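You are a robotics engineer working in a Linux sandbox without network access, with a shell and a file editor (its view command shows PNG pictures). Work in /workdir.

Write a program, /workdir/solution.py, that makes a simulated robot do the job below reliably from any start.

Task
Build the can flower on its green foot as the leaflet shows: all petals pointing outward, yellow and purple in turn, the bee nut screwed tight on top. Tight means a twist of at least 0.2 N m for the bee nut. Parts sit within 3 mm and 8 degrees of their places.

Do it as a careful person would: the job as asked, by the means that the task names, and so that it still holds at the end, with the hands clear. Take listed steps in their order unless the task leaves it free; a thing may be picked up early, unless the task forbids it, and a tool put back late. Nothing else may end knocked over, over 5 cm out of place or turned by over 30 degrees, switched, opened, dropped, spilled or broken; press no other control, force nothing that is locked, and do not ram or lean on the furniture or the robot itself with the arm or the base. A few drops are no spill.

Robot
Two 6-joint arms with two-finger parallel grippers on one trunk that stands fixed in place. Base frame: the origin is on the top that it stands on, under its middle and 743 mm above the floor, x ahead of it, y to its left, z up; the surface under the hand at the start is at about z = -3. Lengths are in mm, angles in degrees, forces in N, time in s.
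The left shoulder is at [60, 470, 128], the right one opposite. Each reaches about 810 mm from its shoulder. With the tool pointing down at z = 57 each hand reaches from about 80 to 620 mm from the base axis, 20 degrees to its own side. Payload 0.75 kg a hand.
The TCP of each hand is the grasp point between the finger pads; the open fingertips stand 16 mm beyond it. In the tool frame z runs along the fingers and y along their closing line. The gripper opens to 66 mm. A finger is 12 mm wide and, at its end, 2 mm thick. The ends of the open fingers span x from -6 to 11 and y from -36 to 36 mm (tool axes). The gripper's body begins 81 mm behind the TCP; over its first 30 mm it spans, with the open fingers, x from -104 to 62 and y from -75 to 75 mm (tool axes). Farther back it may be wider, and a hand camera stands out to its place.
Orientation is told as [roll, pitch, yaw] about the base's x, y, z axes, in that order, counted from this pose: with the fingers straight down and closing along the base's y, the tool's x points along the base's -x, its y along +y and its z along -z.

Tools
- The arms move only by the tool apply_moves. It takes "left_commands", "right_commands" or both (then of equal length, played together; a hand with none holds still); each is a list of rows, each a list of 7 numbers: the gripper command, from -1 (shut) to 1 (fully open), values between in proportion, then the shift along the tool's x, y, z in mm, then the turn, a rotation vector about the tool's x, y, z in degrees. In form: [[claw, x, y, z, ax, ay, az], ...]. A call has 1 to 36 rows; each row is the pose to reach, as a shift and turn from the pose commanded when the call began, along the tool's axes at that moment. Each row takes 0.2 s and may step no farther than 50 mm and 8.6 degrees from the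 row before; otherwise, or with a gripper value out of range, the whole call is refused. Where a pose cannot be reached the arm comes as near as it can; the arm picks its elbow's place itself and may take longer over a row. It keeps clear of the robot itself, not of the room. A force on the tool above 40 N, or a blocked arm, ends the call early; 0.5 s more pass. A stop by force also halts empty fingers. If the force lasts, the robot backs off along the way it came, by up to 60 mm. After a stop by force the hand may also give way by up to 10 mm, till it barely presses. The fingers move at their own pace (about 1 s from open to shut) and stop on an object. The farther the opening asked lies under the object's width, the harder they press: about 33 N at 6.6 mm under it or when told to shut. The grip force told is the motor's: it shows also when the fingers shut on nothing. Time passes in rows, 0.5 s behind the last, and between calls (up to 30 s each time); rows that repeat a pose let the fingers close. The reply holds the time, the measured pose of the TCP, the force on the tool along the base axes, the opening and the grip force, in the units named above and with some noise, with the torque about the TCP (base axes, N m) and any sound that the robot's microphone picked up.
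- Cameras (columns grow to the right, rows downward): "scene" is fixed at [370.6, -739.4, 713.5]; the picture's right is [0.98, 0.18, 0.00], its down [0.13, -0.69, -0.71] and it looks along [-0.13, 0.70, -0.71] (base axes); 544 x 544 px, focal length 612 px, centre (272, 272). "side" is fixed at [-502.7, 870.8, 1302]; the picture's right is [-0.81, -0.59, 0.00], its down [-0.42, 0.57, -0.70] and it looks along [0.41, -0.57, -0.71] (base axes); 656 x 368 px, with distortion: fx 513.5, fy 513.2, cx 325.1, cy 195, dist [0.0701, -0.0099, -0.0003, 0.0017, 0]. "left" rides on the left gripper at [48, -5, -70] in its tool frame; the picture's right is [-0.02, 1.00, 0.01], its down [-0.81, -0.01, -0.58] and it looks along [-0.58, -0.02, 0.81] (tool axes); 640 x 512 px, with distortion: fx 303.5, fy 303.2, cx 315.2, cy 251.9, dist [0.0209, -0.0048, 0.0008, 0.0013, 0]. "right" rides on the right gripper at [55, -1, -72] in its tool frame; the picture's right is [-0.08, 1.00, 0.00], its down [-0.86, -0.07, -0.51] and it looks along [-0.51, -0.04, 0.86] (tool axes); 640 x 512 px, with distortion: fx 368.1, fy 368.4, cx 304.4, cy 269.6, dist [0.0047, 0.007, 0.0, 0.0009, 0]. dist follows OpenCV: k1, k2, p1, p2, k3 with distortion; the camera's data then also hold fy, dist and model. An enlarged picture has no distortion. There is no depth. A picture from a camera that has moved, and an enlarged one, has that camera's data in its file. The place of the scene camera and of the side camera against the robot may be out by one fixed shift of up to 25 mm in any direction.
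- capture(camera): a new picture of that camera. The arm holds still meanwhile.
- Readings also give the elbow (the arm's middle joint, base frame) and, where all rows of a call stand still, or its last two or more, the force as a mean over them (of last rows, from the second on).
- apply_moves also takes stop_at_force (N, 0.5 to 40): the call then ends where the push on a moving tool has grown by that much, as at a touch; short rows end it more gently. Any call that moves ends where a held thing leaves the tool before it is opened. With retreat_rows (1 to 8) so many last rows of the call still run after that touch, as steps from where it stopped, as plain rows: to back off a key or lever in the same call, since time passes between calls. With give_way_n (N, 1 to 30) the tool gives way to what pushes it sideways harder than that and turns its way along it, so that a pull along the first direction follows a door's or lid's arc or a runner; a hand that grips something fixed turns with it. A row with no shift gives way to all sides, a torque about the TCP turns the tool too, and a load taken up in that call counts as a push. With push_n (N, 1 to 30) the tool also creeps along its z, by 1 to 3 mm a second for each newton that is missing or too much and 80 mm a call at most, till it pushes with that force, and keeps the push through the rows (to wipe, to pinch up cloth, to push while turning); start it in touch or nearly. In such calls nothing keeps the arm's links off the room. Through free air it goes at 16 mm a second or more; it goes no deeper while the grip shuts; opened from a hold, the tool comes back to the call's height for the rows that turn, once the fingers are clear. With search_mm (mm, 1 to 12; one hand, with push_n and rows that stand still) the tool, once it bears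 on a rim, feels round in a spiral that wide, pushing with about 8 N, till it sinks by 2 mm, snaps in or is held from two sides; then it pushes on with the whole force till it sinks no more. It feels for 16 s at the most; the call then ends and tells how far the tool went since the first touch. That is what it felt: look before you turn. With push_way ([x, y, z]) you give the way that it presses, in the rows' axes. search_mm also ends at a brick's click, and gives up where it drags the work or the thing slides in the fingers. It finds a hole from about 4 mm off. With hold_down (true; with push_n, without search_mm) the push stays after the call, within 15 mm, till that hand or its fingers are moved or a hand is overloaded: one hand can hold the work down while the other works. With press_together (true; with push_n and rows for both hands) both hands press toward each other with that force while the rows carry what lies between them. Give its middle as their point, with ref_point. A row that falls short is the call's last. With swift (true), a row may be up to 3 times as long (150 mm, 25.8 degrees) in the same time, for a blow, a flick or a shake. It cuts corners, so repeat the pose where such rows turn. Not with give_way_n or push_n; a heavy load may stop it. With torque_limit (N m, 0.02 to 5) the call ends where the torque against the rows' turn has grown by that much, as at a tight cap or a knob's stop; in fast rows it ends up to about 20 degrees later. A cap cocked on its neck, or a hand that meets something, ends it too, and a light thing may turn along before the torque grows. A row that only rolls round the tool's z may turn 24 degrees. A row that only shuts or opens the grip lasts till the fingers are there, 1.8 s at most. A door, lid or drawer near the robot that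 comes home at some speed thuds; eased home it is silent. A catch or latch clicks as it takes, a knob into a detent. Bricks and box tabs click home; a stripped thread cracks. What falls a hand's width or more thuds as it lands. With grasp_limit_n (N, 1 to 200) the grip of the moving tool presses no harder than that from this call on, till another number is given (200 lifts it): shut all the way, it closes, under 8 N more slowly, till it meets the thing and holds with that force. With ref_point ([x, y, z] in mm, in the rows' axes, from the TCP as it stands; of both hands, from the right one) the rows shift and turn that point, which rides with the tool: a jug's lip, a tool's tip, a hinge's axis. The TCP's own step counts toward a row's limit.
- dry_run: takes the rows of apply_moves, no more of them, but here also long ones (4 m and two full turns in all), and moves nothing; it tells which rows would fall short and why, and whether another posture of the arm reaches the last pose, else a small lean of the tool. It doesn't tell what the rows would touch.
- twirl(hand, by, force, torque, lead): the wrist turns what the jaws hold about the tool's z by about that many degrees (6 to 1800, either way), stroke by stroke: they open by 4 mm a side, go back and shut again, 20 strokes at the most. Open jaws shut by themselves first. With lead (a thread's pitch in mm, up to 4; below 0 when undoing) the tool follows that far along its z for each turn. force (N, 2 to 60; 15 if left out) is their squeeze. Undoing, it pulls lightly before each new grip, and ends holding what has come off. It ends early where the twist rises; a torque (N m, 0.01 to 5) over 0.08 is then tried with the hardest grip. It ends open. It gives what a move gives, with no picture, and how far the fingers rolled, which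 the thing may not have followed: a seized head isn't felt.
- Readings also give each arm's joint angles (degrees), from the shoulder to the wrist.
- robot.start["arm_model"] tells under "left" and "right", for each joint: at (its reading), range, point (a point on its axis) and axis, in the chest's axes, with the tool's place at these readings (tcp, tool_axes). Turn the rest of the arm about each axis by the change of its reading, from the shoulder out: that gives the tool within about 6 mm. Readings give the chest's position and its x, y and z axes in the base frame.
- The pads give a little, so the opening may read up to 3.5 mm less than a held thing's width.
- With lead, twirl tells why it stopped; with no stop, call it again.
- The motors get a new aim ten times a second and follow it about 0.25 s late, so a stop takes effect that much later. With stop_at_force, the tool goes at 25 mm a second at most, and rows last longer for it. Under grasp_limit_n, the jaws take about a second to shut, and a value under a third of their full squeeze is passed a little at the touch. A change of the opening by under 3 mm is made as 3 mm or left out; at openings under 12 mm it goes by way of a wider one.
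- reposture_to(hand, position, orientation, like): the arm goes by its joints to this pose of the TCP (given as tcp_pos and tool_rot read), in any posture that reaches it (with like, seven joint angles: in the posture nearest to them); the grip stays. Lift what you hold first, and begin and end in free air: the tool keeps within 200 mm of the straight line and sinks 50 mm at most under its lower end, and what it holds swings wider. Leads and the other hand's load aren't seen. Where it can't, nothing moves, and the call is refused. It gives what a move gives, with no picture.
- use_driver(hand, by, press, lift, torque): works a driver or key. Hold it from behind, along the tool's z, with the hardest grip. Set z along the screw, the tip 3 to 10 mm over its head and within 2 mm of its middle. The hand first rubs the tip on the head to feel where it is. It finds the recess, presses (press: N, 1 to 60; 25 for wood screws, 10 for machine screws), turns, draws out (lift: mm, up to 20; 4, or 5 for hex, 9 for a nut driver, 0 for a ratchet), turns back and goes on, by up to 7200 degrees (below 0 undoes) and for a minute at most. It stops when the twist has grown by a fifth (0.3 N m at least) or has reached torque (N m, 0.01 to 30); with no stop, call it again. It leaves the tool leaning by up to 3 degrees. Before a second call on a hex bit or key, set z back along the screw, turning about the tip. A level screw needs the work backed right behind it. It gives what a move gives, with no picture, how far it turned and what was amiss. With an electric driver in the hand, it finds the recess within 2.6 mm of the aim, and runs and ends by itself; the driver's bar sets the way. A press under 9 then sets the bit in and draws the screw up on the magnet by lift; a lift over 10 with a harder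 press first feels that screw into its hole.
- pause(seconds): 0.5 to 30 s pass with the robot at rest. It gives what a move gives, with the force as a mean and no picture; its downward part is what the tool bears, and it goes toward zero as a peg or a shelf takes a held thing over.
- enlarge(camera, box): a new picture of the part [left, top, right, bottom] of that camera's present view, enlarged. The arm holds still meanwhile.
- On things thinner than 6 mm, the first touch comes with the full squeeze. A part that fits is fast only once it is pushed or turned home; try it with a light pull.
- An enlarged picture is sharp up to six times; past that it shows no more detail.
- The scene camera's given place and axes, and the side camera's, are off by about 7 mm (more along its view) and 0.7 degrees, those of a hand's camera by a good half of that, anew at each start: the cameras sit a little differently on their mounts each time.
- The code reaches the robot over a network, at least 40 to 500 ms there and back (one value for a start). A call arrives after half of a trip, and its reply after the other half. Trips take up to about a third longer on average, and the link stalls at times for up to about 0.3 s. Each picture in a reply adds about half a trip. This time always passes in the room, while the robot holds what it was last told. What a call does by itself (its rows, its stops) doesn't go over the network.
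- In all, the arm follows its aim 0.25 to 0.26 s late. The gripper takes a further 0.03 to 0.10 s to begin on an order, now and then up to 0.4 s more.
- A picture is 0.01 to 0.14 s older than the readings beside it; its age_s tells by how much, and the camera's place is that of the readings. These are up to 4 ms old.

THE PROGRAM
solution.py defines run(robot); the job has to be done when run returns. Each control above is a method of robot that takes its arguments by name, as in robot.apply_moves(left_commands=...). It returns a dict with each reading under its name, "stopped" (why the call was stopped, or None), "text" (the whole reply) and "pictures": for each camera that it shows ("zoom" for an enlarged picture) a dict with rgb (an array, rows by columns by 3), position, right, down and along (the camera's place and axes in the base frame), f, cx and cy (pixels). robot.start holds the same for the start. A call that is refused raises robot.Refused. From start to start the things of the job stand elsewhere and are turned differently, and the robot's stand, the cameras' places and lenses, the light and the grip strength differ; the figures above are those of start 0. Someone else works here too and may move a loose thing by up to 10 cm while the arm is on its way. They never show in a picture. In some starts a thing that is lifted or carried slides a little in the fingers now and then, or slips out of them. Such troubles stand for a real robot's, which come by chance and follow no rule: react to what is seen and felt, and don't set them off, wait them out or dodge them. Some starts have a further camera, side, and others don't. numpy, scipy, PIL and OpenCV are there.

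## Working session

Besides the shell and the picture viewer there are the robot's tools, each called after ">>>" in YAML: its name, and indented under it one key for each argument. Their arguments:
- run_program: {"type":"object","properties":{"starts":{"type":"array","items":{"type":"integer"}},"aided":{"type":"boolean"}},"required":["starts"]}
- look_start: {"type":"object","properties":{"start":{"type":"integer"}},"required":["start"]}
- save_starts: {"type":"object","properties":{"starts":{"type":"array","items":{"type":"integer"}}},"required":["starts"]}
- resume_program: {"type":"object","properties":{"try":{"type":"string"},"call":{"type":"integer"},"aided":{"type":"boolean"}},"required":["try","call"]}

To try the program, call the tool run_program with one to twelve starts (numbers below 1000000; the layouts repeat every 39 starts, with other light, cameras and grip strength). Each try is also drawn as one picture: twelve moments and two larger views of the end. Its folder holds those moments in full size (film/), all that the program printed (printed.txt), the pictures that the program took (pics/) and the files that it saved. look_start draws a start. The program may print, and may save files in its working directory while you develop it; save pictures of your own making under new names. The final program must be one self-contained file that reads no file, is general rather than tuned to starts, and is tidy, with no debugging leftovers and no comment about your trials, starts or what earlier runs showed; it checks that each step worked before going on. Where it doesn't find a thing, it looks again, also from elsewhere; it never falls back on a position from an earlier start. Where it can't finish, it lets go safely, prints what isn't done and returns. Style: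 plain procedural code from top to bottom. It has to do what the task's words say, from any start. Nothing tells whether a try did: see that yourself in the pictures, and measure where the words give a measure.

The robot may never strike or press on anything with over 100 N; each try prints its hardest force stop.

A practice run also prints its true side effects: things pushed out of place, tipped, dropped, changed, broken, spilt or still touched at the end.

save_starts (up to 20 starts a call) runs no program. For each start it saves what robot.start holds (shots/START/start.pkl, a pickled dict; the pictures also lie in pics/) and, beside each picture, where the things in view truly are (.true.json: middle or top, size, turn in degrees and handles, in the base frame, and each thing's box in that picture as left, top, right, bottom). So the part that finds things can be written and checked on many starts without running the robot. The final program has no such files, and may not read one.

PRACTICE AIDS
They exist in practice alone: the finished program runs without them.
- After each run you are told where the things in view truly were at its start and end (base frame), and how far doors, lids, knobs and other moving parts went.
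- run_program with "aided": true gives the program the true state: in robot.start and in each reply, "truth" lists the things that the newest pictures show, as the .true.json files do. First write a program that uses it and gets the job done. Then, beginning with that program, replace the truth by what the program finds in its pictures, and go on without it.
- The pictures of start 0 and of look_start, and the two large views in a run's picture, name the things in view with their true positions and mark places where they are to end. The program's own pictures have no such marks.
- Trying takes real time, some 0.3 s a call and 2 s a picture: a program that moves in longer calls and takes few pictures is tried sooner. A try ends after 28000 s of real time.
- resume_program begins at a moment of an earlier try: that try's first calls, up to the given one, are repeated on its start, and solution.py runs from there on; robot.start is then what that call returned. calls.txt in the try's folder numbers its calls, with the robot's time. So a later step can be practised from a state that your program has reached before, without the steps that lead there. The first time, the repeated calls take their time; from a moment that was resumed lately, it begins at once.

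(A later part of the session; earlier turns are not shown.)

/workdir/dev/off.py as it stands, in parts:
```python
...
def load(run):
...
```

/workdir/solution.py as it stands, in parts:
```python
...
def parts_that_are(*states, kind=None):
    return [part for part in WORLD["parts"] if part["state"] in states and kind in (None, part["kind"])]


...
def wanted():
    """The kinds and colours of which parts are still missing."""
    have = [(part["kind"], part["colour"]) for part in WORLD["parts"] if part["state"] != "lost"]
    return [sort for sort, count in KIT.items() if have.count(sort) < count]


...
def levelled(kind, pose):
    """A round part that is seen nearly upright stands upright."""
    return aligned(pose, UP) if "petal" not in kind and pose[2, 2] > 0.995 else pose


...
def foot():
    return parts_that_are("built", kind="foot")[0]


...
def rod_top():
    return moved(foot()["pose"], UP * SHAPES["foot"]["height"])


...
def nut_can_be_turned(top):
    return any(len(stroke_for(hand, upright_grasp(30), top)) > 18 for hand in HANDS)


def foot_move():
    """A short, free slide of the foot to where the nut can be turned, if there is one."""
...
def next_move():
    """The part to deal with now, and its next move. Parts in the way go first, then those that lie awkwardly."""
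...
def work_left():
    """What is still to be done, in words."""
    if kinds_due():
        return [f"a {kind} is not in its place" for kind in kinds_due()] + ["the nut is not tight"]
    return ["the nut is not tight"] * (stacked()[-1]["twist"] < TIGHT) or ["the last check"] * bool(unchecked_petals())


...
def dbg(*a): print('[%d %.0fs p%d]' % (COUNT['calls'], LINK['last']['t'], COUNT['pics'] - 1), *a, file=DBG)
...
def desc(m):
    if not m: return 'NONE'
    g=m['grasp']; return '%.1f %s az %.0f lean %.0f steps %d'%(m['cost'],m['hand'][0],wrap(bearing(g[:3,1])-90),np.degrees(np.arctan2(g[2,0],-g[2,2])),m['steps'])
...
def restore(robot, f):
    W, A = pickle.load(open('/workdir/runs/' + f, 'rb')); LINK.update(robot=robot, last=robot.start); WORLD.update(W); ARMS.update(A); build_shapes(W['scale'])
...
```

```bash
cd /workdir && cat src/80_handling.py src/85_nut.py
```

```text
# ---------------------------------------------------------------- taking parts, and putting them in their places

def lose(part):
    part["state"] = "lost"
    raise Setback(f"the {part['kind']} is not where it was")


def reach_for(hand, goal, depth):
    """Brings the open fingers down round a part, which stands in between them by this depth."""
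    above = poised(hand, goal, FINGERTIP, 4.0)
    travel(hand, joints_for(hand, above @ shift(z=-depth - 18)), rest=0)
    for back, across in ((depth, 1.5), (0, 0.8)):
        glide(hand, above @ shift(z=-back), step=6)
        settle(hand, above @ shift(z=-back), FINGERTIP, across)
    for _ in range(4):
        if abs(dip(hand, goal, FINGERTIP)) < 0.8:
            break


def take_hold(hand, part, grasp):
    ARMS[hand]["gap"] = grip_width(part["kind"]) + PLAY
    reach_for(hand, part["pose"] @ grasp, 22 if part["kind"] == "bee" else 9)
    part["grasp"] = inv(part["pose"]) @ tool_pose(hand)
    part["grasp"] = part["grasp"] @ shift(y=moved(inv(part["grasp"]), UP * moved(grasp, FINGERTIP))[1])
    set_gap(hand, 0)


def pick(hand, part, grasp):
    """Takes a loose part after a last look at it, lifts it, and sees how it is held."""
    kind, planned = part["kind"], dict(part)
    ARMS[hand]["gap"] = max(LOOKING_GAP, grip_width(kind) + 2 * PLAY)
    if not go_and_look(hand, part["pose"] @ grasp, part):
        lose(part)
    if not same_part(part, planned, 8):
        raise Setback(f"the {kind} has shifted")
    take_hold(hand, part, grasp)
    part["state"], ARMS[hand]["load"] = "held", part
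    part.pop("seat", None)
    glide(hand, shift(z=20) @ tool_pose(hand), step=6)
    if finger_gap(hand) < 3 or not look_in_hand(hand):
        raise Setback(f"the {kind} is not held well")


def let_go(hand, part, state):
    """Opens the fingers a little and draws them back from a part."""
    tool = tool_pose(hand)
    part.update(state=state, pose=tool @ inv(part.pop("grasp")))
    ARMS[hand]["load"] = None
    set_gap(hand, grip_width(part["kind"]) + PLAY)
    glide(hand, tool @ shift(z=-25), step=7, rest=0, free=False)
    return tool


def put_down(hand, part, place):
    """Sets a part on the table for a new grasp, and sees how it comes to lie."""
    goal = shift(z=place["rises"][0]) @ place["pose"] @ part["grasp"]
    travel(hand, joints_for(hand, shift(z=19) @ goal))
    look_in_hand(hand)
    goal = shift(z=place["rises"][0]) @ place["pose"] @ part["grasp"]
    above = poised(hand, goal, FINGERTIP, 6.0)
    glide(hand, above, step=6)
    settle(hand, above, FINGERTIP, 3.0)
    if dip(hand, goal, FINGERTIP, free=False) > 1:
        dip(hand, shift(z=-1.5) @ goal, FINGERTIP, free=False)
    let_go(hand, part, "loose")


def set_aside(hand, tree):
    """Lays what the hand holds on a free spot, if need be just as it hangs in the fingers."""
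    part = ARMS[hand]["load"]
    places = table_places(part, tree)
    for spot, yaw in itertools.product(free_spots(part, tree), range(0, 360, 60)):
        pose = turn("z", yaw) @ turn("y", 180) @ inv(part["grasp"])
        lowest = min(moved(pose, SHAPES[part["kind"]]["hull"])[:, 2].min(), -FINGERTIP[2] - 2)
        places.append(dict(pose=shift(*spot, WORLD["table"] - lowest) @ pose, rises=(1.0, 20.0), cost=20.0))
    move = plan(part, places, regrasp=False)
    if not move:
        raise Setback(f"there is no place for the {part['kind']}")
    put_down(hand, part, move["place"])


def follow_anchor(part):
    """Lets the rest of the flower follow the pose of its foot or of one of its discs."""
    rings = [foot()] + stacked()
    heights = [0.0] + [seat_height(ring["level"]) + ring["rise"] for ring in rings[1:]]
    base = part["pose"][:3, 3] - UP * heights[[ring is part for ring in rings].index(True)]
    for ring, height in zip(rings, heights):
        ring["pose"] = frame(ring["pose"][:3, :3], base + UP * height)
    for petal in parts_that_are("built"):
        if "petal" in petal["kind"]:
            petal["pose"] = slot_pose(disc_for(petal), petal["slot"])


def find_flower(hand):
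    """Looks for the flower round the place where it stood."""
    part = anchor()
    kind, known = part["kind"], part["pose"]
    rest = shift(z=-WORLD["table"]) @ known
    for joints in overviews(hand, known[:3, 3]):
        travel(hand, joints)
        wide = take_picture(hand)
        for patch in patches(~grown(~grown(colour_mask(wide, part["colour"]), 6), 6), 1000)[:3]:
            place = on_level(wide, outline_of(patch), rest[2, 3] + 10).mean(0)
            guess = likely_poses(wide, kind, patch, place, turned_rests(kind, [rest]), 1)[0]
            part["pose"] = guess = twisted_like(kind, guess, known)
            follow_anchor(part)
            found = look_at(hand, part)
            part["pose"] = part["pose"] if found else known
            follow_anchor(part)
            if found:
                return True
    return False


def look_at_flower(hand, near, part, points=None):
    """Measures by its foot or a disc where the flower stands now, and how that disc is turned."""
    before = part["pose"]
    if not go_and_look(hand, near, part, points):
        raise Setback("the flower has been moved" if find_flower(hand) else "the flower is not seen")
    follow_anchor(part)
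    if norm((part["pose"] - before)[:3, 3]) > 8:
        raise Setback("the flower has been moved")


def hover(hand, part, pose, lead):
    """Sees how the part is held, and poises its leading point over where a pose puts it."""
    for aside in (0, 20, -20):
        view = shift(z=16 + abs(aside)) @ pose @ part["grasp"] @ shift(y=aside)
        if not aside or joint_room(joints_for(hand, view)) > 0 and clearances(hand, [view], obstacles())[0] > 3:
            travel(hand, joints_for(hand, view), rest=1)
            before = part["grasp"]
            if look_in_hand(hand):
                break
    else:
        raise Setback(f"the {part['kind']} is not seen in the hand")
    if norm(six_of(inv(before) @ part["grasp"]) * [1, 1, 1, 0.4, 0.4, 0.4]) > 4:
        raise Setback(f"the {part['kind']} has slid in the fingers")
    point = moved(inv(part["grasp"]), lead)
    above = poised(hand, pose @ part["grasp"], point, 7.0)
    glide(hand, above, step=2.5)
    settle(hand, above, point, 0.5)
    return pose @ part["grasp"], point


def enter(hand, part, pose, lead):
    """Lowers the held part's leading point into the mouth where a pose puts it."""
    mouth, point = hover(hand, part, pose, lead)
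    if all(dip(hand, shift(z=-depth) @ mouth, point, free=False) > depth - 3 for depth in (4.5, 6.0)):
        glide(hand, shift(z=14) @ mouth, step=5)
        raise Setback(f"the {part['kind']} did not go in")


def thread(hand, part, place):
    """Slides a part down the rod, as far as the hand can follow it."""
    over_rod = shift(z=place["rises"][-1] - 10) @ place["pose"] @ part["grasp"]
    base = anchor()
    look_at_flower(hand, over_rod, base)
    seat = frame(place["pose"][:3, :3], foot()["pose"][:3, 3] + UP * seat_height(place["level"]))
    enter(hand, part, shift(z=rod_top()[2] - seat[2, 3]) @ seat, np.zeros(3))
    tree, rise = obstacles(), 0.0
    while rise < place["rises"][0] and ease(hand, [shift(z=rise) @ seat @ part["grasp"]], finger_gap(hand) + PLAY, tree)[0] < 0.5:
        rise += 2
    glide(hand, shift(z=rise) @ seat @ part["grasp"], step=7, free=False)
    near = let_go(hand, part, "built")
    part.update(pose=seat, level=place["level"])
    confirm(hand, part, near)


def plant(hand, petal, place):
    """Pushes a petal's tab into a slot of its disc."""
    disc = disc_for(petal)
    rim = moved(disc["pose"], circle(SLOT_RADIUS[disc["kind"]] + 6, PLATE_HEIGHT + 1, 18))
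    look_at_flower(hand, place["pose"] @ petal["grasp"], disc, np.vstack([rim, moved(place["pose"], circle(6, 1, 10))]))
    seat = aligned(slot_pose(disc, place["slot"]), UP + disc["pose"][:3, 2])
    tab = SHAPES[petal["kind"]]["hull"][:, 2].min()
    enter(hand, petal, shift(z=-tab) @ seat, UP * tab)
    glide(hand, shift(z=-0.7) @ seat @ petal["grasp"], step=3, free=False)
    look_in_hand(hand)
    goal, point = seat @ petal["grasp"], moved(inv(petal["grasp"]), UP * tab)
    miss = miss_of(hand, goal, point)
    if norm(miss[:2]) > 6 or miss[2] > 6:
        glide(hand, shift(z=18) @ tool_pose(hand), step=5)
        raise Setback(f"the {petal['kind']} has missed its slot")
    if miss[2] > 1:
        dip(hand, shift(z=-1.5) @ goal, point, free=False)
    near = let_go(hand, petal, "built")
    petal.update(pose=seat, slot=place["slot"])
    confirm(hand, petal, near)


def confirm(hand, part, near):
    """Looks whether a part sits in its place on the flower. If not, it is booked as loose or as lost."""
    seat, ARMS[hand]["gap"] = part["pose"], LOOKING_GAP
    allowed = [4, 2, 7] if "petal" in part["kind"] else [8, 80, 15]
    for joints in close_views(hand, near, part):
        travel(hand, joints)
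        if look_at(hand, part):
            error = six_of(inv(seat) @ part["pose"])
            if np.less([norm(error[:2]), abs(error[2]), norm(error[3:5])], allowed).all():
                part["checked"] = len(parts_that_are("built"))
                return
    part.update(state="lost" if part["pose"] is seat else "loose", seat=seat)
    look_at_flower(hand, over_flower(hand), anchor())
    raise Setback(f"the {part['kind']} is not seen in its place")


def nearer_hand():
    return min(HANDS, key=lambda hand: norm(rod_top() - ARMS[hand]["shoulder"]))


def over_flower(hand):
    """A tool pose from which the camera looks down on the flower."""
    return shift(*rod_top()) @ turn("z", bearing(rod_top() - ARMS[hand]["shoulder"])) @ turn("y", 160) @ turn("z", 150)


def colour_match(picture, petals, swing):
    """How much of these petals' blades, swung round the rod, the picture shows in their colours."""
    swung = inv(camera_of(picture)) @ shift(*rod_top()) @ turn("z", swing) @ shift(*-rod_top())
    return sum(values_at(picture[petal["colour"]], pixels(picture, moved(swung, part_cloud(petal)))).mean() for petal in petals)


def inspect(petals):
    """Looks whether these petals, all of one disc, still sit in their slots."""
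    hand, disc = nearer_hand(), disc_for(petals[0])
    ARMS[hand]["gap"] = FULL_GAP
    look_at_flower(hand, over_flower(hand), anchor(), np.vstack([part_cloud(petal)[::20] for petal in petals]))
    wide = take_picture(hand)
    wide.update({petal["colour"]: colour_mask(wide, petal["colour"]) for petal in petals})
    disc["pose"] = disc["pose"] @ turn("z", max(range(-60, 60), key=lambda swing: colour_match(wide, petals, swing) - abs(swing) / 90))
    follow_anchor(disc)
    for petal in petals:
        confirm(hand, petal, over_flower(hand))


# ---------------------------------------------------------------- the bee nut

NUT_HEIGHT, NUT_GAP, BEE_WIDTH, PITCH = 12.0, 36.0, 20.5, 1.0
PRESS = 22.0
# Twists in N m as the wrist reads them. That counts its friction too, so it has to show twice what is asked.
SEATED, TIGHT = 0.12, 0.42


def upright_grasp(height):
    return shift(z=height * WORLD["scale"]) @ grasp_of(0, *LEANS[0])


def stroke_for(hand, grasp, top):
    """The longest run of yaws, clockwise, through which the hand can turn the nut on a rod with this top."""
    yaws, tree, free = np.arange(0, -720, -10), obstacles(), True
    for rise in (14, -9):
        tools = np.array([shift(*top + UP * rise) @ turn("z", yaw) @ grasp for yaw in yaws])
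        joints = joints_for(hand, tools)
        middles, radii = arm_balls(hand, tools, NUT_GAP)
        free &= (joint_room(joints) > 3) & (ball_room(middles, radii, tree, 12.0)[:, radii > 15].min(1) > 4)
    free[1:] &= np.abs(np.diff(joints, axis=0)).max(1) < 30
    return max((run[1:] for run in np.split(yaws, np.flatnonzero(~free))), key=len)


def nut_can_be_turned(top):
    return any(len(stroke_for(hand, upright_grasp(30), top)) > 18 for hand in HANDS)


def foot_move():
    """A short, free slide of the foot to where the nut can be turned, if there is one."""
    others = cKDTree(np.vstack([WORLD["fixed"], *map(part_cloud, parts_that_are("loose"))])[:, :2], balanced_tree=False)
    pose, toward = foot()["pose"], bearing(ARMS[nearer_hand()]["shoulder"] - rod_top())
    least = min(others.query(pose[:2, 3])[0] - 2, 62)
    for distance, aside in itertools.product(range(20, 141, 15), (0, -25, 25, -50, 50)):
        way = circle(distance, 0, 1, toward + aside)[0]
        if others.query(between(pose[:3, 3], pose[:3, 3] + way, 5)[:, :2])[0].min() > least \
                and nut_can_be_turned(rod_top() + way - 10 * unit(way)):
            return plan(dict(foot()), [dict(pose=shift(*way) @ pose, rises=(0.0,), cost=0.0)], regrasp=False)
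    return None


def slide_foot(hand, grasp, place):
    """Draws the foot, which is too heavy to lift, over the table by its rod."""
    ARMS[hand]["gap"] = LOOKING_GAP
    look_at_flower(hand, foot()["pose"] @ grasp, foot())
    take_hold(hand, foot(), grasp)
    try:
        glide(hand, shift(*(place["pose"] - foot()["pose"])[:2, 3]) @ tool_pose(hand), step=3, free=False)
    finally:
        let_go(hand, foot(), "built")
    foot()["pose"] = levelled("foot", foot()["pose"])
    look_at_flower(hand, foot()["pose"] @ grasp, foot())


def screw(hand, start, angles, force, point=FINGERTIP):
    """Turns a tool pose clockwise by these angles about a point of the tool, which bears down with a force in N.

    Tells the twist that this takes at the end.
    """
    axis = shift(*moved(start, point))
    path = joints_for(hand, [axis @ shift(z=-PITCH * angle / 360) @ turn("z", -angle) @ inv(axis) @ start for angle in angles])
    heights = np.array([moved(pose_at(hand, path[0] + step), point)[2] for step in np.eye(7, 6)])
    bearing_down = np.degrees(heights[6] - heights[:6]) / 1000 / STIFFNESS
    follow(hand, path + np.outer(force, bearing_down), rest=0, free=False, swift=True)
    return LINK["last"][hand + "_ft_torque"][2]


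def start_nut(hand, bee):
    """Sets the nut on the rod and turns it till it has caught, which a light pull tells."""
    yaws = stroke_for(hand, bee["grasp"], rod_top())
    if len(yaws) < 10:
        raise Setback("there is no room to turn the nut")
    look_at_flower(hand, shift(*rod_top()) @ turn("z", yaws[0]) @ bee["grasp"], anchor())
    mouth, point = hover(hand, bee, shift(*rod_top()) @ turn("z", yaws[0]), np.zeros(3))
    for depth in (1.5, 3.5):
        dip(hand, shift(z=-depth) @ mouth, point, free=False)
    start, angles = tool_pose(hand), yaws[0] - yaws
    screw(hand, start, angles, 2.0, point)
    if dip(hand, shift(z=4) @ tool_pose(hand), point, free=False) > -2.6 or miss_of(hand, mouth, point)[2] > 2:
        screw(hand, start, angles[::-2], 0.0, point)
        glide(hand, shift(z=14) @ tool_pose(hand), step=5)
        raise Setback("the nut has not caught")
    bee.update(state="built", level=len(stacked()), pose=aligned(tool_pose(hand) @ inv(bee.pop("grasp")), UP))
    bee["rise"], ARMS[hand]["load"] = (bee["pose"] - foot()["pose"])[2, 3] - seat_height(bee["level"]), None
    set_gap(hand, NUT_GAP)
    glide(hand, shift(z=30) @ tool_pose(hand), rest=0)


def look_at_nut(hand, bee):
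    """Measures where the nut is on the rod, and so where the flower stands."""
    seen = look_at(hand, bee, 6.0) and bee["pose"][2, 2] > 0.999
    if seen:
        bee["rise"] = (bee["pose"] - foot()["pose"])[2, 3] - seat_height(bee["level"])
        follow_anchor(bee)
    return seen


def grip_nut(hand, bee, yaw, grasp):
    """Shuts the fingers, which stand open round the nut, on it."""
    goal = shift(*bee["pose"][:3, 3]) @ turn("z", yaw) @ grasp
    glide(hand, goal, step=4)
    settle(hand, goal, FINGERTIP, 0.7)
    if abs(miss_of(hand, goal, FINGERTIP)[2]) > 1.5:
        dip(hand, goal, FINGERTIP)
    set_gap(hand, 0)


def run_nut_down(hand, bee, yaws, grasp):
    """Turns the nut by its rim, stroke by stroke, till it meets the domed bead."""
    for _ in range(3600 // (yaws[0] - yaws[-1])):
        grip_nut(hand, bee, yaws[0], grasp)
        start, angles = tool_pose(hand), yaws[0] - yaws[1::2]
        for piece in np.array_split(angles, 1 if bee["rise"] > 3 else len(angles) // 3):
            seated = screw(hand, start, piece, 0.5) > SEATED
            if seated:
                break
        set_gap(hand, NUT_GAP)
        screw(hand, start, np.linspace(piece[-1], 0, piece[-1] // 20 + 2), 0.0)
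        if not look_at_nut(hand, bee):
            raise Setback("the nut is not seen")
        if seated and bee["rise"] < 3.5:
            return


def tighten(hand, bee, yaws):
    """Twists the nut home by its bee. The fingertips bear on its top, which keeps the foot from turning along."""
    grasp = upright_grasp(NUT_HEIGHT + 3)
    for yaw in yaws[:-9:6]:
        grip_nut(hand, bee, yaw, grasp)
        if finger_gap(hand) < BEE_WIDTH * WORLD["scale"]:
            dip(hand, shift(z=-4) @ tool_pose(hand), FINGERTIP, free=False)
            start = tool_pose(hand)
            screw(hand, start, np.zeros(4), np.linspace(5, PRESS, 4))
            for angle in range(6, 91, 6):
                bee["twist"] = max(bee["twist"], screw(hand, start, [angle - 3, angle], PRESS))
                if bee["twist"] >= TIGHT or finger_gap(hand) > BEE_WIDTH * WORLD["scale"] + 1:
                    break
            return
        set_gap(hand, NUT_GAP)


def screw_nut(bee):
    """Screws the nut, which has caught, down and tight."""
    grasp = upright_grasp(GRIPS["bee"][1])
    hand = max(HANDS, key=lambda hand: len(stroke_for(hand, grasp, rod_top())) - norm(tool_pose(hand)[:3, 3] - rod_top()) / 80)
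    yaws = stroke_for(hand, grasp, rod_top())
    if len(yaws) < 10:
        raise Setback("there is no room to turn the nut")
    ARMS[hand]["gap"] = NUT_GAP
    travel(hand, joints_for(hand, shift(*bee["pose"][:3, 3] + 30 * UP) @ turn("z", yaws[0]) @ grasp))
    if not look_at_nut(hand, bee):
        look_at_flower(hand, tool_pose(hand), anchor())
        if not go_and_look(hand, tool_pose(hand), bee) or bee["pose"][2, 2] < 0.999:
            lose(bee)
        raise Setback("the nut is not seen well")
    settle(hand, shift(*bee["pose"][:3, 3] + 30 * UP) @ turn("z", yaws[0]) @ grasp, FINGERTIP, 1.5)
    try:
        run_nut_down(hand, bee, yaws, grasp)
        tighten(hand, bee, yaws)
    finally:
        set_gap(hand, NUT_GAP)
        glide(hand, shift(z=35) @ tool_pose(hand), step=7, rest=0)
```

```bash
cd /workdir && cat src/60_survey.py src/65_looking.py; cat dev/off.py; ls runs | tail -20; ls runs/035_start29
```

```text
# ---------------------------------------------------------------- looking over the table, and calibrating

SURVEY = np.array([[75, -40, 130, -5, 35, -160], [65, 10, 65, -30, 80, -150], [60, -15, 95, -25, 110, -85],
                   [45, 30, 35, 25, 105, 130], [30, -10, 105, 10, 40, 120], [-25, -40, 120, 35, 115, 45],
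                   [20, -5, 90, -40, 95, -65], [15, -40, 120, -30, 65, -155]], float)
PATCH_AREAS = {"foot": (2500, 11000), "bead": (130, 650), "leaves": (200, 2300), "large disc": (2200, 7500),
               "small disc": (1600, 5500), "large petal": (35, 2600), "small petal": (35, 1800),
               "dome": (250, 1000), "bee": (50, 1000)}


def same_part(a, b, reach):
    if (a["kind"], a["colour"]) != (b["kind"], b["colour"]) or norm(middle_of(a) - middle_of(b)) > reach:
        return False
    return norm(six_of(inv(a["pose"]) @ twisted_like(b["kind"], b["pose"], a["pose"]))[3:]) < 22


def twisted_like(kind, pose, model):
    """Of the poses that look the same as this one, the one that is turned most like the model."""
    relative, period = pose[:3, :3].T @ model[:3, :3], SHAPES[kind]["period"]
    twist = np.degrees(np.arctan2(relative[1, 0] - relative[0, 1], relative[0, 0] + relative[1, 1]))
    return pose @ turn("z", twist - wrap(twist, period) if period else twist)


def leeway(hand):
    """How far off, in mm, this hand's camera may still place a thing."""
    views = {sighting["joints"].round().tobytes() for sighting in WORLD["sightings"] if sighting["hand"] == hand}
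    return (50, 40, 22, 12)[min(len(views), 3)]


def refind(picture, part):
    """Looks for a known part at or near its place."""
    kind, colour, rest = part["kind"], part["colour"], shift(z=-WORLD["table"]) @ part["pose"]
    twists = (0,) if not SHAPES[kind]["period"] else (0, -5, 5)
    poses = likely_poses(picture, kind, colour_mask(picture, colour), middle_of(part),
                         [turn("z", twist) @ rest for twist in twists], 1)
    sighting = best_fit(picture, kind, colour, poses + [part["pose"]], part)
    return sighting if sighting and same_part(part, sighting, max(15, leeway(picture["hand"]))) else None


def recognise(picture, kind, colour, patch, thorough, part=None, level=0.0):
    """The sighting of a part that makes this patch and lies at this height over the table, if there is one."""
    place = on_level(picture, outline_of(patch), level + 10).mean(0)
    rests = shift(z=level) @ ways_to_lie(kind, thorough)
    poses = likely_poses(picture, kind, patch, place, rests, 8 if thorough else 4)
    doubt, least = leeway(picture["hand"]), 0.4 if WORLD["surveyed"] else 0.55
    sighting = best_fit(picture, kind, colour, poses, part, slack=(doubt * 0.7, 10.0))
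    return sighting if sighting and sighting["shown"] > least and abs(lowest_point(sighting) - level - 5) < doubt else None


def lowest_point(part):
    return moved(part["pose"], SHAPES[part["kind"]]["hull"])[:, 2].min() - WORLD["table"]


def parts_in(picture, outline, thorough=False):
    """Sightings of the parts within an outline on the table."""
    region, place = covered(picture, [outline]), outline.mean(0)
    per_mm = picture["focal"] / moved(inv(camera_of(picture)), place)[2]
    known = parts_that_are("loose", "built")
    found = [refind(picture, part) for part in known
             if part["state"] == "loose" and norm((middle_of(part) - place)[:2]) < spread(outline) + 10]
    found = [sighting for sighting in found if sighting]
    for kind, colour in wanted() if WORLD["surveyed"] else KIT:
        free = ~grown(parts_mask(picture, found + known * WORLD["surveyed"]), 5)
        if kind == "spacer":
            places = patches(region & free, 250 * per_mm ** 2)[:1] if not found else []
        else:
            least, most = np.array(PATCH_AREAS[kind]) * per_mm ** 2
            places = [patch for patch in patches(~grown(~grown(colour_mask(picture, colour), 3), 3) & free, least)
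                      if patch.sum() < most and region[patch].mean() > 0.4][:2]
        for patch in places:
            sighting = recognise(picture, kind, colour, patch, False)
            sighting = sighting or thorough and recognise(picture, kind, colour, patch, True)
            if sighting and all(norm(middle_of(sighting) - middle_of(earlier)) > 8 for earlier in found):
                found.append(sighting)
    return found


def wanted():
    """The kinds and colours of which parts are still missing."""
    have = [(part["kind"], part["colour"]) for part in WORLD["parts"] if part["state"] != "lost"]
    return [sort for sort, count in KIT.items() if have.count(sort) < count]


def sighted_pose(sighting, scale=None):
    local = sighting["local"]
    return camera_of(sighting) @ frame(local[:3, :3], local[:3, 3] * (scale or WORLD["scale"]) / sighting["scale"])


def group_sightings():
    """Makes a part of each group of sightings that agree."""
    WORLD["parts"] = []
    for sighting in sorted(WORLD["sightings"], key=lambda sighting: -sighting["score"]):
        sighting["pose"] = sighted_pose(sighting)
        near = [part for part in WORLD["parts"] if same_part(
            part, sighting, 8 + max(leeway(sighting["hand"]), leeway(part["sightings"][0]["hand"])))]
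        if near:
            min(near, key=lambda part: norm(middle_of(part) - middle_of(sighting)))["sightings"].append(sighting)
        else:
            WORLD["parts"].append(new_part(sighting))


def new_part(sighting):
    return dict(kind=sighting["kind"], colour=sighting["colour"], pose=sighting["pose"], state="loose",
                sightings=[sighting], failed=[], setbacks=0, removals=0, rise=0.0, twist=0.0, checked=0)


def resting_errors(kind, pose, table):
    """How far a part that stands upright is from standing level on the table, in units of what is usual."""
    rest = SHAPES[kind]["rests"]["on its tab" if kind == "small petal" else "upright"]
    if angle_between(pose[2, :3], rest[2, :3]) > 12:
        return np.zeros(3)
    usual = [1.0, 1.5, 0.5] if "petal" in kind else [0.1, 0.1, 0.2]
    return np.r_[np.degrees(pose[2, :2] - rest[2, :2]), pose[2, 3] - rest[2, 3] - table] / usual


def sighting_weights(sighting):
    local, radius = sighting["local"], SHAPES[sighting["kind"]]["radius"]
    ray = local[:3, 3] @ local[:3, :3] * (0.001 + 0.06 / radius)
    floor = np.diag([0.2, 0.2, 0.2, 0.2, 0.2, 0.15 if SHAPES[sighting["kind"]]["period"] else 1000]) ** 2
    floor[:3, :3] += np.outer(ray, ray)
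    return np.linalg.cholesky(inv(sighting["doubt"] + floor)).T


def fingertip_shape():
    """The edges round the tips of the open fingers, in the tool frame."""
    edges = []
    for side in (-1, 1):
        rim = FINGERTIP + [0, side * FULL_GAP / 2, 0] + np.array(
            [[-7.5, 0.56 * side, -8], [-5.1, 0, 0], [5.1, 0, 0], [8.05, 0.56 * side, -8]])
        edges += [edge_samples(np.linspace(a, b, 12)[2:-2], unit(b - a), UP, -UP, True) for a, b in zip(rim, rim[1:])]
    return dict(edges=np.vstack(edges), planes=[], middle=FINGERTIP, radius=35.0)


def sight_fingers(picture):
    """Finds how a camera sits on its hand from where it sees the open fingertips."""
    arm = ARMS[picture["hand"]]
    for depth in (-8, 0, 8):
        sighting = dict(pose=camera_of(picture) @ shift(z=depth) @ inv(arm["told_mount"]))
        for reach in (9, 1):
            sighting = fit_pose(picture, "fingertips", sighting["pose"], reach=reach, slack=(6.0, 0.01))
        if sighting["score"] > max(arm["finger_score"], 0.7):
            arm.update(finger_score=sighting["score"], sighted_mount=inv(sighting["local"]))


def apply_calibration(values):
    for hand, (offsets, slip) in zip(HANDS, values[:24].reshape(2, 2, 6)):
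        ARMS[hand].update(offsets=offsets, mount=nudge(slip) @ ARMS[hand]["sighted_mount"])
    WORLD["table"] = values[24]


def calibration_errors(values, changes):
    """For each part, how far its sightings are from its pose, and its pose from resting on the table."""
    apply_calibration(values)
    errors = []
    for part, change in zip(WORLD["parts"], changes):
        pose = part["pose"] @ nudge(change)
        rows = [np.r_[resting_errors(part["kind"], pose, values[24]), 0, 0, 0]]
        for sighting in part["sightings"]:
            seen = sighted_pose(sighting, values[25] / 100)
            rows.append(sighting["weights"] @ six_of(inv(seen) @ twisted_like(part["kind"], pose, seen)))
        errors += rows
    return np.array(errors)


def calibrate(rounds=2):
    """Solves for the joints' offsets, the cameras' mounts, the table's height, the parts' size and their poses."""
    usual = np.r_[np.zeros(24), -4, 96.5]
    slips = [0.15 if ARMS[hand]["finger_score"] else 4.0 for hand in HANDS]
    spreads = np.r_[np.ravel([[2, 1, 1, 4, 2, 4, slip, slip, slip, 0.4, 0.4, 0.4] for slip in slips]), 6, 3]
    values = WORLD.get("calibration", usual)
    group_sightings()
    parts = WORLD["parts"]
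    owners = np.repeat(range(len(parts)), [1 + len(part["sightings"]) for part in parts])
    still = np.zeros((len(parts), 6))
    for tolerance in np.geomspace(40, 3, rounds) if parts else ():
        errors = calibration_errors(values, still)
        slopes = np.zeros((len(errors), 6, 26 + still.size))
        for i, step in enumerate(np.eye(26) / 100):
            slopes[:, :, i] = (calibration_errors(values + step, still) - errors) * 100
        for i, step in enumerate(np.eye(6) / 100):
            slopes[range(len(errors)), :, 26 + 6 * owners + i] = (calibration_errors(values, still + step) - errors) * 100
        stiffness = np.r_[spreads, np.full(still.size, 100)] ** -2.0
        step = np.zeros(len(stiffness))
        for width in np.geomspace(5 * tolerance, 3, 4):
            weights = 1 / np.hypot(1, norm(errors + slopes @ step, axis=1) / width)
            rows, rest = (slopes * weights[:, None, None]).reshape(-1, len(step)), (errors * weights[:, None]).ravel()
            step = np.linalg.solve(rows.T @ rows + np.diag(stiffness),
                                   stiffness * np.r_[usual - values, still.ravel()] - rows.T @ rest)
        values = values + step[:26]
        for part, change in zip(parts, step[26:].reshape(-1, 6)):
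            part["pose"] = part["pose"] @ nudge(change)
    WORLD["calibration"] = values
    apply_calibration(values)
    build_shapes(values[25] / 100)


def known_at(outline):
    """The known part that fills this outline, if there is one."""
    for part in parts_that_are("loose", "built"):
        if cKDTree(part_cloud(part)[:, :2]).query(outline[:, :2])[0].max() < (6 if WORLD["surveyed"] else 22):
            return part
    return None


def look_round(hand, thorough=False):
    """Takes a wide picture and a close one of each thing in it that is new or helps to calibrate."""
    wide = take_picture(hand)
    learn_cast(wide)
    outlines = []
    for outline in spots_in(wide):
        if all(norm(outline.mean(0) - earlier.mean(0)) > 0.75 * spread(earlier) for earlier in outlines):
            outlines.append(outline)
    eye = camera_of(wide)[:3, 3]
    outlines = [(outline, known_at(outline)) for outline in outlines if norm(outline.mean(0) - eye) < 560]
    new = [outline for outline, part in outlines if not part
           and (thorough or sum(norm(outline.mean(0) - place) < 15 for place in WORLD["blanks"]) < 2)]
    known = sorted(((outline, part) for outline, part in outlines if part and not WORLD["surveyed"]),
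                   key=lambda pair: 12 * len(pair[1]["sightings"]) - min(SHAPES[pair[1]["kind"]]["radius"], 45))
    sightings = []
    for outline in new + [outline for outline, _ in known[:5]]:
        found = parts_in(zoom_on(hand, outline, 14 if spread(outline) > 14 else 45), outline, thorough)
        sightings += [sighting for sighting in found if not any(same_part(sighting, seen, 8) for seen in sightings)]
        if not found:
            WORLD["blanks"].append(outline.mean(0))
    return wide, sightings


def survey_from(hand, joints, views):
    travel(hand, joints)
    wide, sightings = look_round(hand)
    views.append(wide)
    sight_fingers(wide)
    WORLD["sightings"] += [dict(sighting, weights=sighting_weights(sighting)) for sighting in sightings]
    if sightings:
        calibrate()


def survey():
    """Looks over the table with both hands, finds the parts and calibrates the arms on them."""
    views = []
    for hand, joints in itertools.product(HANDS, SURVEY):
        attempt(survey_from, hand, joints, views)
    calibrate(rounds=3)
    ranked = sorted(WORLD["parts"], key=lambda part: -sum(sighting["score"] ** 2 for sighting in part["sightings"]))
    ranked = [part for part in ranked if -6 < lowest_point(part) < 25]
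    WORLD["parts"] = [part for sort, count in KIT.items()
                      for part in [part for part in ranked if sort == (part["kind"], part["colour"])][:count]]
    WORLD["surveyed"] = True
    map_table(views)


def begin(robot):
    set_up_arms(robot)
    WORLD.update(table=-4.0, parts=[], sightings=[], blanks=[], fixed=robot_cloud(), surveyed=False)
    build_shapes(0.965)
    SHAPES["fingertips"] = fingertip_shape()
    for hand in HANDS:
        start = read_joints(hand)
        drawn_in = np.r_[start[0], PARKED[1:]]
        follow(hand, swing_path(hand, start, drawn_in) + swing_path(hand, drawn_in, PARKED), swift=True)


# ---------------------------------------------------------------- looking at known parts, and for missing ones

LOOKING_GAP = 44.0


def best_views(hand, poses, costs, points, part=None):
    """Joint readings for up to three of the tool poses that are free, cheap and show the points well."""
    poses, mount, lens = np.array(poses), ARMS[hand]["mount"], ARMS[hand]["lens"]
    joints = joints_for(hand, poses)
    free = np.flatnonzero(joint_room(joints) > 2)
    if len(free):
        free = free[clearances(hand, poses[free], obstacles()) > 9]
    own, others = hand_screens(hand, coming_gap(hand)), part_screens(points.mean(0), part)
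    ranked, views = [], []
    for i in sorted(free, key=lambda i: costs[i]):
        if len(ranked) > 24 and costs[i] > sorted(ranked)[8][0]:
            break
        camera = poses[i] @ mount
        shown = points[inside(lens, pixels(lens, moved(inv(camera), points)), 14)]
        shown = shown[unscreened(moved(inv(poses[i]), shown), mount[:3, 3], own, 2.0)]
        ranked.append((costs[i] + 1 - unscreened(shown, camera[:3, 3], others).sum() / len(points), i))
    for _, i in sorted(ranked):
        if all(norm(poses[i, :3, 3] - poses[taken, :3, 3]) > 45 for taken in views):
            views.append(i)
    return list(joints[views[:3]])


def close_views(hand, near, part, points=None):
    """Views of a part from close by, with the tool turned nearly as it is in a given pose."""
    if points is None:
        skin = SHAPES[part["kind"]]["skin"]
        points = moved(part["pose"], skin[::1 + len(skin) // 50, :3])
    steps = np.array(list(itertools.product(range(-75, 26, 25), range(-140, 141, 35), (25, 45, 75, 110), (0, 18))))
    poses = [near @ turn("y", -tilt) @ shift(x, y, -back) for x, y, back, tilt in steps]
    views = best_views(hand, poses, norm(steps * [1.2, 1.2, 1, 3], axis=1) / 420, points, part)
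    if not views:
        raise Setback(f"the {part['kind']} cannot be seen from there")
    return views


def overviews(hand, place):
    """Two views of the table round a place, from different sides."""
    place = np.r_[place[:2], WORLD["table"]]
    points = place + np.vstack([circle(radius, 0, 12) for radius in (25, 70, 115)])
    away = bearing(place - ARMS[hand]["shoulder"])
    steps = np.array(list(itertools.product((12, 30, 48), range(0, 360, 45), (240, 310))))
    views = []
    for side in (-50, 50):
        poses = [shift(*place) @ turn("z", away + side) @ turn("y", 180 - tilt) @ turn("z", roll) @ shift(z=-distance)
                 @ turn("x", -10) @ inv(ARMS[hand]["mount"]) for tilt, roll, distance in steps]
        views += best_views(hand, poses, steps[:, 0] / 150, points)[:1]
    return views


def take_in(sighting):
    """Books a sighting: of a known part, or of one that is missing."""
    for part in parts_that_are("loose"):
        if same_part(part, sighting, 12):
            part["pose"] = levelled(part["kind"], sighting["pose"])
            return
    if (sighting["kind"], sighting["colour"]) in wanted():
        lost = [part for part in parts_that_are("lost", kind=sighting["kind"]) if part["colour"] == sighting["colour"]]
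        if not lost:
            WORLD["parts"].append(new_part(sighting))
        (lost or WORLD["parts"])[-1].update(state="loose", pose=levelled(sighting["kind"], sighting["pose"]))


def levelled(kind, pose):
    """A round part that is seen nearly upright stands upright."""
    return aligned(pose, UP) if "petal" not in kind and pose[2, 2] > 0.995 else pose


def stray_patches(picture, colour, least):
    """The patches of a colour that no known part accounts for."""
    known = parts_mask(picture, [part for part in parts_that_are("loose", "built") if part["colour"] == colour])
    return patches(~grown(~grown(colour_mask(picture, colour), 2), 2) & ~grown(known, picture["focal"] / 80), least)


def look_on_flower(hand, wide, kind, colour):
    """The best sighting, if any, of a part that has fallen onto the flower or under it."""
    ledges = [0.0] + [part["pose"][2, 3] - WORLD["table"] + 6 for part in parts_that_are("built")
                      if part["kind"] in ("foot", "leaves", *PETAL_OF)]
    sightings = []
    for outline in map(outline_of, stray_patches(wide, colour, 60)[:3]):
        levels = [level for level in ledges if norm((on_level(wide, outline, level).mean(0) - rod_top())[:2]) < 125]
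        if levels:
            close = zoom_on(hand, on_level(wide, outline, levels[0]), 30)
            for patch, level, thorough in itertools.product(stray_patches(close, colour, 150)[:1], levels, (False, True)):
                sightings.append(recognise(close, kind, colour, patch, thorough, level=level))
    return sorted(filter(None, sightings), key=lambda sighting: sighting["score"])[-1:]


def search(kind):
    """Looks for the missing parts of a kind: where they were last seen, then all over the table."""
    looks = []
    for part in parts_that_are("lost", kind=kind):
        place = middle_of(part)
        hands = sorted(HANDS, key=lambda hand: norm(tool_pose(hand)[:3, 3] - place))
        looks += [(hand, joints) for hand in hands for joints in overviews(hand, place)]
    for change in ([0, -4, 0, 0, 0, 0], [12, -4, 0, 0, 0, 40], [-12, -4, 0, 0, 0, -40]):
        looks += [(hand, np.clip(joints + change, LOWEST, HIGHEST)) for hand, joints in itertools.product(HANDS, SURVEY)]
    for number, (hand, joints) in enumerate(looks):
        if all(sort[0] != kind for sort in wanted()):
            break
        if clearances(hand, [pose_at(hand, joints)], obstacles())[0] > 9:
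            travel(hand, joints)
            if ARMS[hand]["gap"] < FULL_GAP:
                set_gap(hand, FULL_GAP)
            wide, sightings = look_round(hand, thorough=number > 0)
            for sighting in sightings:
                take_in(sighting)
            for sort in wanted() if parts_that_are("built") else ():
                for sighting in look_on_flower(hand, wide, *sort) if sort[0] == kind else ():
                    take_in(sighting)
    return all(sort[0] != kind for sort in wanted())


def look_at(hand, part, margin=9.0):
    """Measures a part anew from where the hand is. A loose one may have shifted a little or fallen over."""
    kind, colour = part["kind"], part["colour"]
    picture = zoom_on(hand, moved(part["pose"], SHAPES[kind]["hull"]), margin)
    sighting = best_fit(picture, kind, colour, [part["pose"]], part, reach=3.0, slack=(3.0, 3.0))
    if not sighting or sighting["score"] < 0.72:
        rivals = [sighting, refind(picture, part)]
        if part["state"] == "loose":
            free = ~parts_mask(picture, [near for near in parts_that_are("loose", "built") if near is not part])
            paint = patches(colour_mask(picture, colour) & free & grown(parts_mask(picture, [part]), 40), 200)
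            rivals += [recognise(picture, kind, colour, patch, False, part) for patch in paint[:1]]
        sighting = max(filter(None, rivals), key=lambda rival: rival["score"], default=None)
    if not sighting or sighting["shown"] < 0.2:
        return False
    part["pose"] = twisted_like(kind, sighting["pose"], part["pose"])
    if kind == "foot":
        ray = part["pose"][:3, 3] - camera_of(picture)[:3, 3]
        part["pose"] = shift(*ray * (WORLD["table"] - part["pose"][2, 3]) / ray[2]) @ part["pose"]
    if part["state"] == "loose" or kind not in PETAL_OF:
        part["pose"] = levelled(kind, part["pose"])
    return True


def go_and_look(hand, near, part, points=None):
    for joints in close_views(hand, near, part, points):
        travel(hand, joints)
        if look_at(hand, part):
            return True
    return False


def look_in_hand(hand):
    """Measures how the part lies between the fingers."""
    part, tool = ARMS[hand]["load"], tool_pose(hand)
    kind, pose = part["kind"], tool @ inv(part["grasp"])
    picture = zoom_on(hand, moved(pose, SHAPES[kind]["hull"]), 6.0)
    sighting = best_fit(picture, kind, part["colour"], [pose], part, reach=2.5, slack=(2.0, 4.0))
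    if not sighting or sighting["score"] < 0.75:
        tip = tool @ shift(*FINGERTIP)
        poses = [tip @ turn(axis, angle) @ inv(tip) @ pose
                 for axis, angles in (("y", (0, -7, 7, -14, 14, -22, 22, -32, 32)), ("x", (-8, 8)), ("z", (-8, 8)))
                 for angle in angles]
        rivals = [sighting, best_fit(picture, kind, part["colour"], poses, part, reach=5.0, slack=(4.0, 8.0))]
        sighting = max(filter(None, rivals), key=lambda rival: rival["score"], default=None)
    if sighting:
        part["grasp"] = inv(twisted_like(kind, sighting["pose"], pose)) @ pose_at(hand, picture["joints"])
    return bool(sighting)


import sys,pickle,glob,time; sys.path.insert(0,'/workdir')
import main as M
from main import *
from mont import mont
np.set_printoptions(precision=2,suppress=True,linewidth=200)
def load(run):
    L=pickle.load(open(f'/workdir/runs/{run}/log.pkl','rb')); k=run.split('start')[1]
    L0=L[0][2] if 'left' in L[0][2].get('pictures',{}) else pickle.load(open('/workdir/runs/017_start22/log.pkl','rb'))[0][2]
    class Rb: start=dict(L0)
    import json
    Rb.start['pictures']={h:dict(json.load(open(f'/workdir/runs/{run}/pics/000_{h}.json')),rgb=np.zeros((512,640,3))) for h in HANDS} if 'pictures' not in L0 else {h:dict(p,rgb=np.zeros((512,640,3))) for h,p in L0['pictures'].items()}
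    set_up_arms(Rb); build_shapes(.965); WORLD.update(table=-4,parts=[],fixed=robot_cloud())
    fs=[f for f in sorted(glob.glob(f'/workdir/runs/{run}/pics/*.png'),key=lambda f:int(f.split('/')[-1].split('_')[0])) if '/000_' not in f]
    out=[]
    if 'left' not in L[0][2].get('pictures',{}) and L[0][2].get('pictures'): fs=fs[len(fs)-sum('npic' in e[2] for e in L):]
    for n,k,d,c in L:
        if 'left_tcp_pos' in d: last=d
        if 'npic' in d and len(out)<len(fs):
            p=list(d['pictures'].values())[0]; h=k['camera']
            out.append(dict(size=np.array([640,512]),file=fs[len(out)],hand=h,joints=d['q'].get(h),gap=last.get(h+'_finger_gap'),focal=p['f'],centre=np.array([p['cx'],p['cy']])-.5,truth=d.get('truth'),t=last['t'],tag=p.get('tag'),box=k.get('box')))
    return L,out
def pic(p): return dict(p,rgb=cv2.GaussianBlur(cv2.imread(p['file'])[:,:,::-1].astype(np.float32),(0,0),.8))
def bgr(p): return np.ascontiguousarray(p['rgb'][:,:,::-1].clip(0,255).astype(np.uint8))
def overlay(p,S,im=None):
    im=bgr(p) if im is None else im
    for side in (-1,1):
        rim=FINGERTIP+[0,side*p['gap']/2,0]+np.array([[-7.5,.56*side,-8],[-5.1,0,0],[5.1,0,0],[8.05,.56*side,-8]])
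        cv2.polylines(im,[np.round(16*pixels(p,moved(inv(ARMS[p['hand']]['mount']),rim))).astype(np.int32)],False,(255,255,0),1,cv2.LINE_AA,4)
    for i,s in enumerate(S):
        if 'local' not in s: continue
        E,_=seen_edges(p,s['kind'],camera_of(p)@s['local'],screens_in(p,np.full(3,9999.),ARMS[p['hand']]['load'] if ARMS[p['hand']]['load'] and ARMS[p['hand']]['load']['kind']==s['kind'] else None)); uv,n=drawn_edges(p,s['local'],E); d,f=nearest_edges(p,uv,n,2.5)
        for u,o in zip(uv,f&(abs(d)<1)): cv2.circle(im,tuple(np.round(u*16).astype(int)),26,(0,255,0) if o else (0,0,255),-1,cv2.LINE_AA,4)
        cv2.putText(im,'%s %.2f'%(s['kind'],s['score']),(5,500-36*i),0,1.2,(255,0,0),2)
    return im
019_start29
020_start29
021_start29
022_start22
023_start22
024_start22
025_start22
026_start22
027_start22
028_start22
029_start22
030_start22
031_start22
032_start22
033_start22
034_start22
035_start0
035_start1
035_start22
035_start29
calls.txt
dbg.txt
film
film.png
log.pkl
notes.pkl
pics
printed.txt
solution.py
state_171.pkl
```

```bash
cd /workdir && export OMP_NUM_THREADS=1 && mkdir -p /tmp/sm && cat > dev/smoke.py <<'E'
import sys,os,pickle,glob,time
os.chdir('/tmp/sm')
exec(open('/workdir/solution.py').read())
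for run_ in sys.argv[1:]:
    L=pickle.load(open(f'/workdir/runs/{run_}/log.pkl','rb'))
    last=[e[2] for e in L if 'left_tcp_pos' in e[2]][-1]
    class R: start=last
    f=sorted(glob.glob(f'/workdir/runs/{run_}/state_*.pkl'))[0].split('runs/')[1]
    restore(R,f)
    dbg('hello')
    print(run_,wanted(),work_left()[:2])
    p=parts_that_are('loose',kind='foot')[0]; p.update(state='built',pose=levelled('foot',p['pose']))
    t=time.time(); part,move=next_move(); print(part['kind'],desc(move),move['place']['pose'][:3,3],foot()['pose'][:3,3],time.time()-t)
    print(nut_can_be_turned(rod_top()), desc(foot_move()) if not nut_can_be_turned(rod_top()) else '')
E
python3 dev/smoke.py 035_start29 035_start1 035_start0 035_start22
```

```text
035_start29 [] ['a foot is not in its place', 'a bead is not in its place']
foot 1.7 l az 0 lean -42 steps 1 [356.26 -47.54  -4.48] [384.97  -6.6   -4.48] 0.6094796657562256
False 1.7 l az 0 lean -42 steps 1
035_start1 [] ['a foot is not in its place', 'a bead is not in its place']
bead 0.0 l az 0 lean -0 steps 1 [384.04 237.66  13.66] [384.04 237.66  -4.18] 0.3306269645690918
True 
035_start0 [] ['a foot is not in its place', 'a bead is not in its place']
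bead 0.0 l az 0 lean -0 steps 1 [154.28  51.17  12.69] [154.28  51.17  -5.23] 0.4280855655670166
True 
035_start22 [] ['a foot is not in its place', 'a bead is not in its place']
bead 0.0 l az 0 lean -0 steps 1 [345.76  81.18  18.29] [345.76  81.18   0.51] 0.41417646408081055
True 
```

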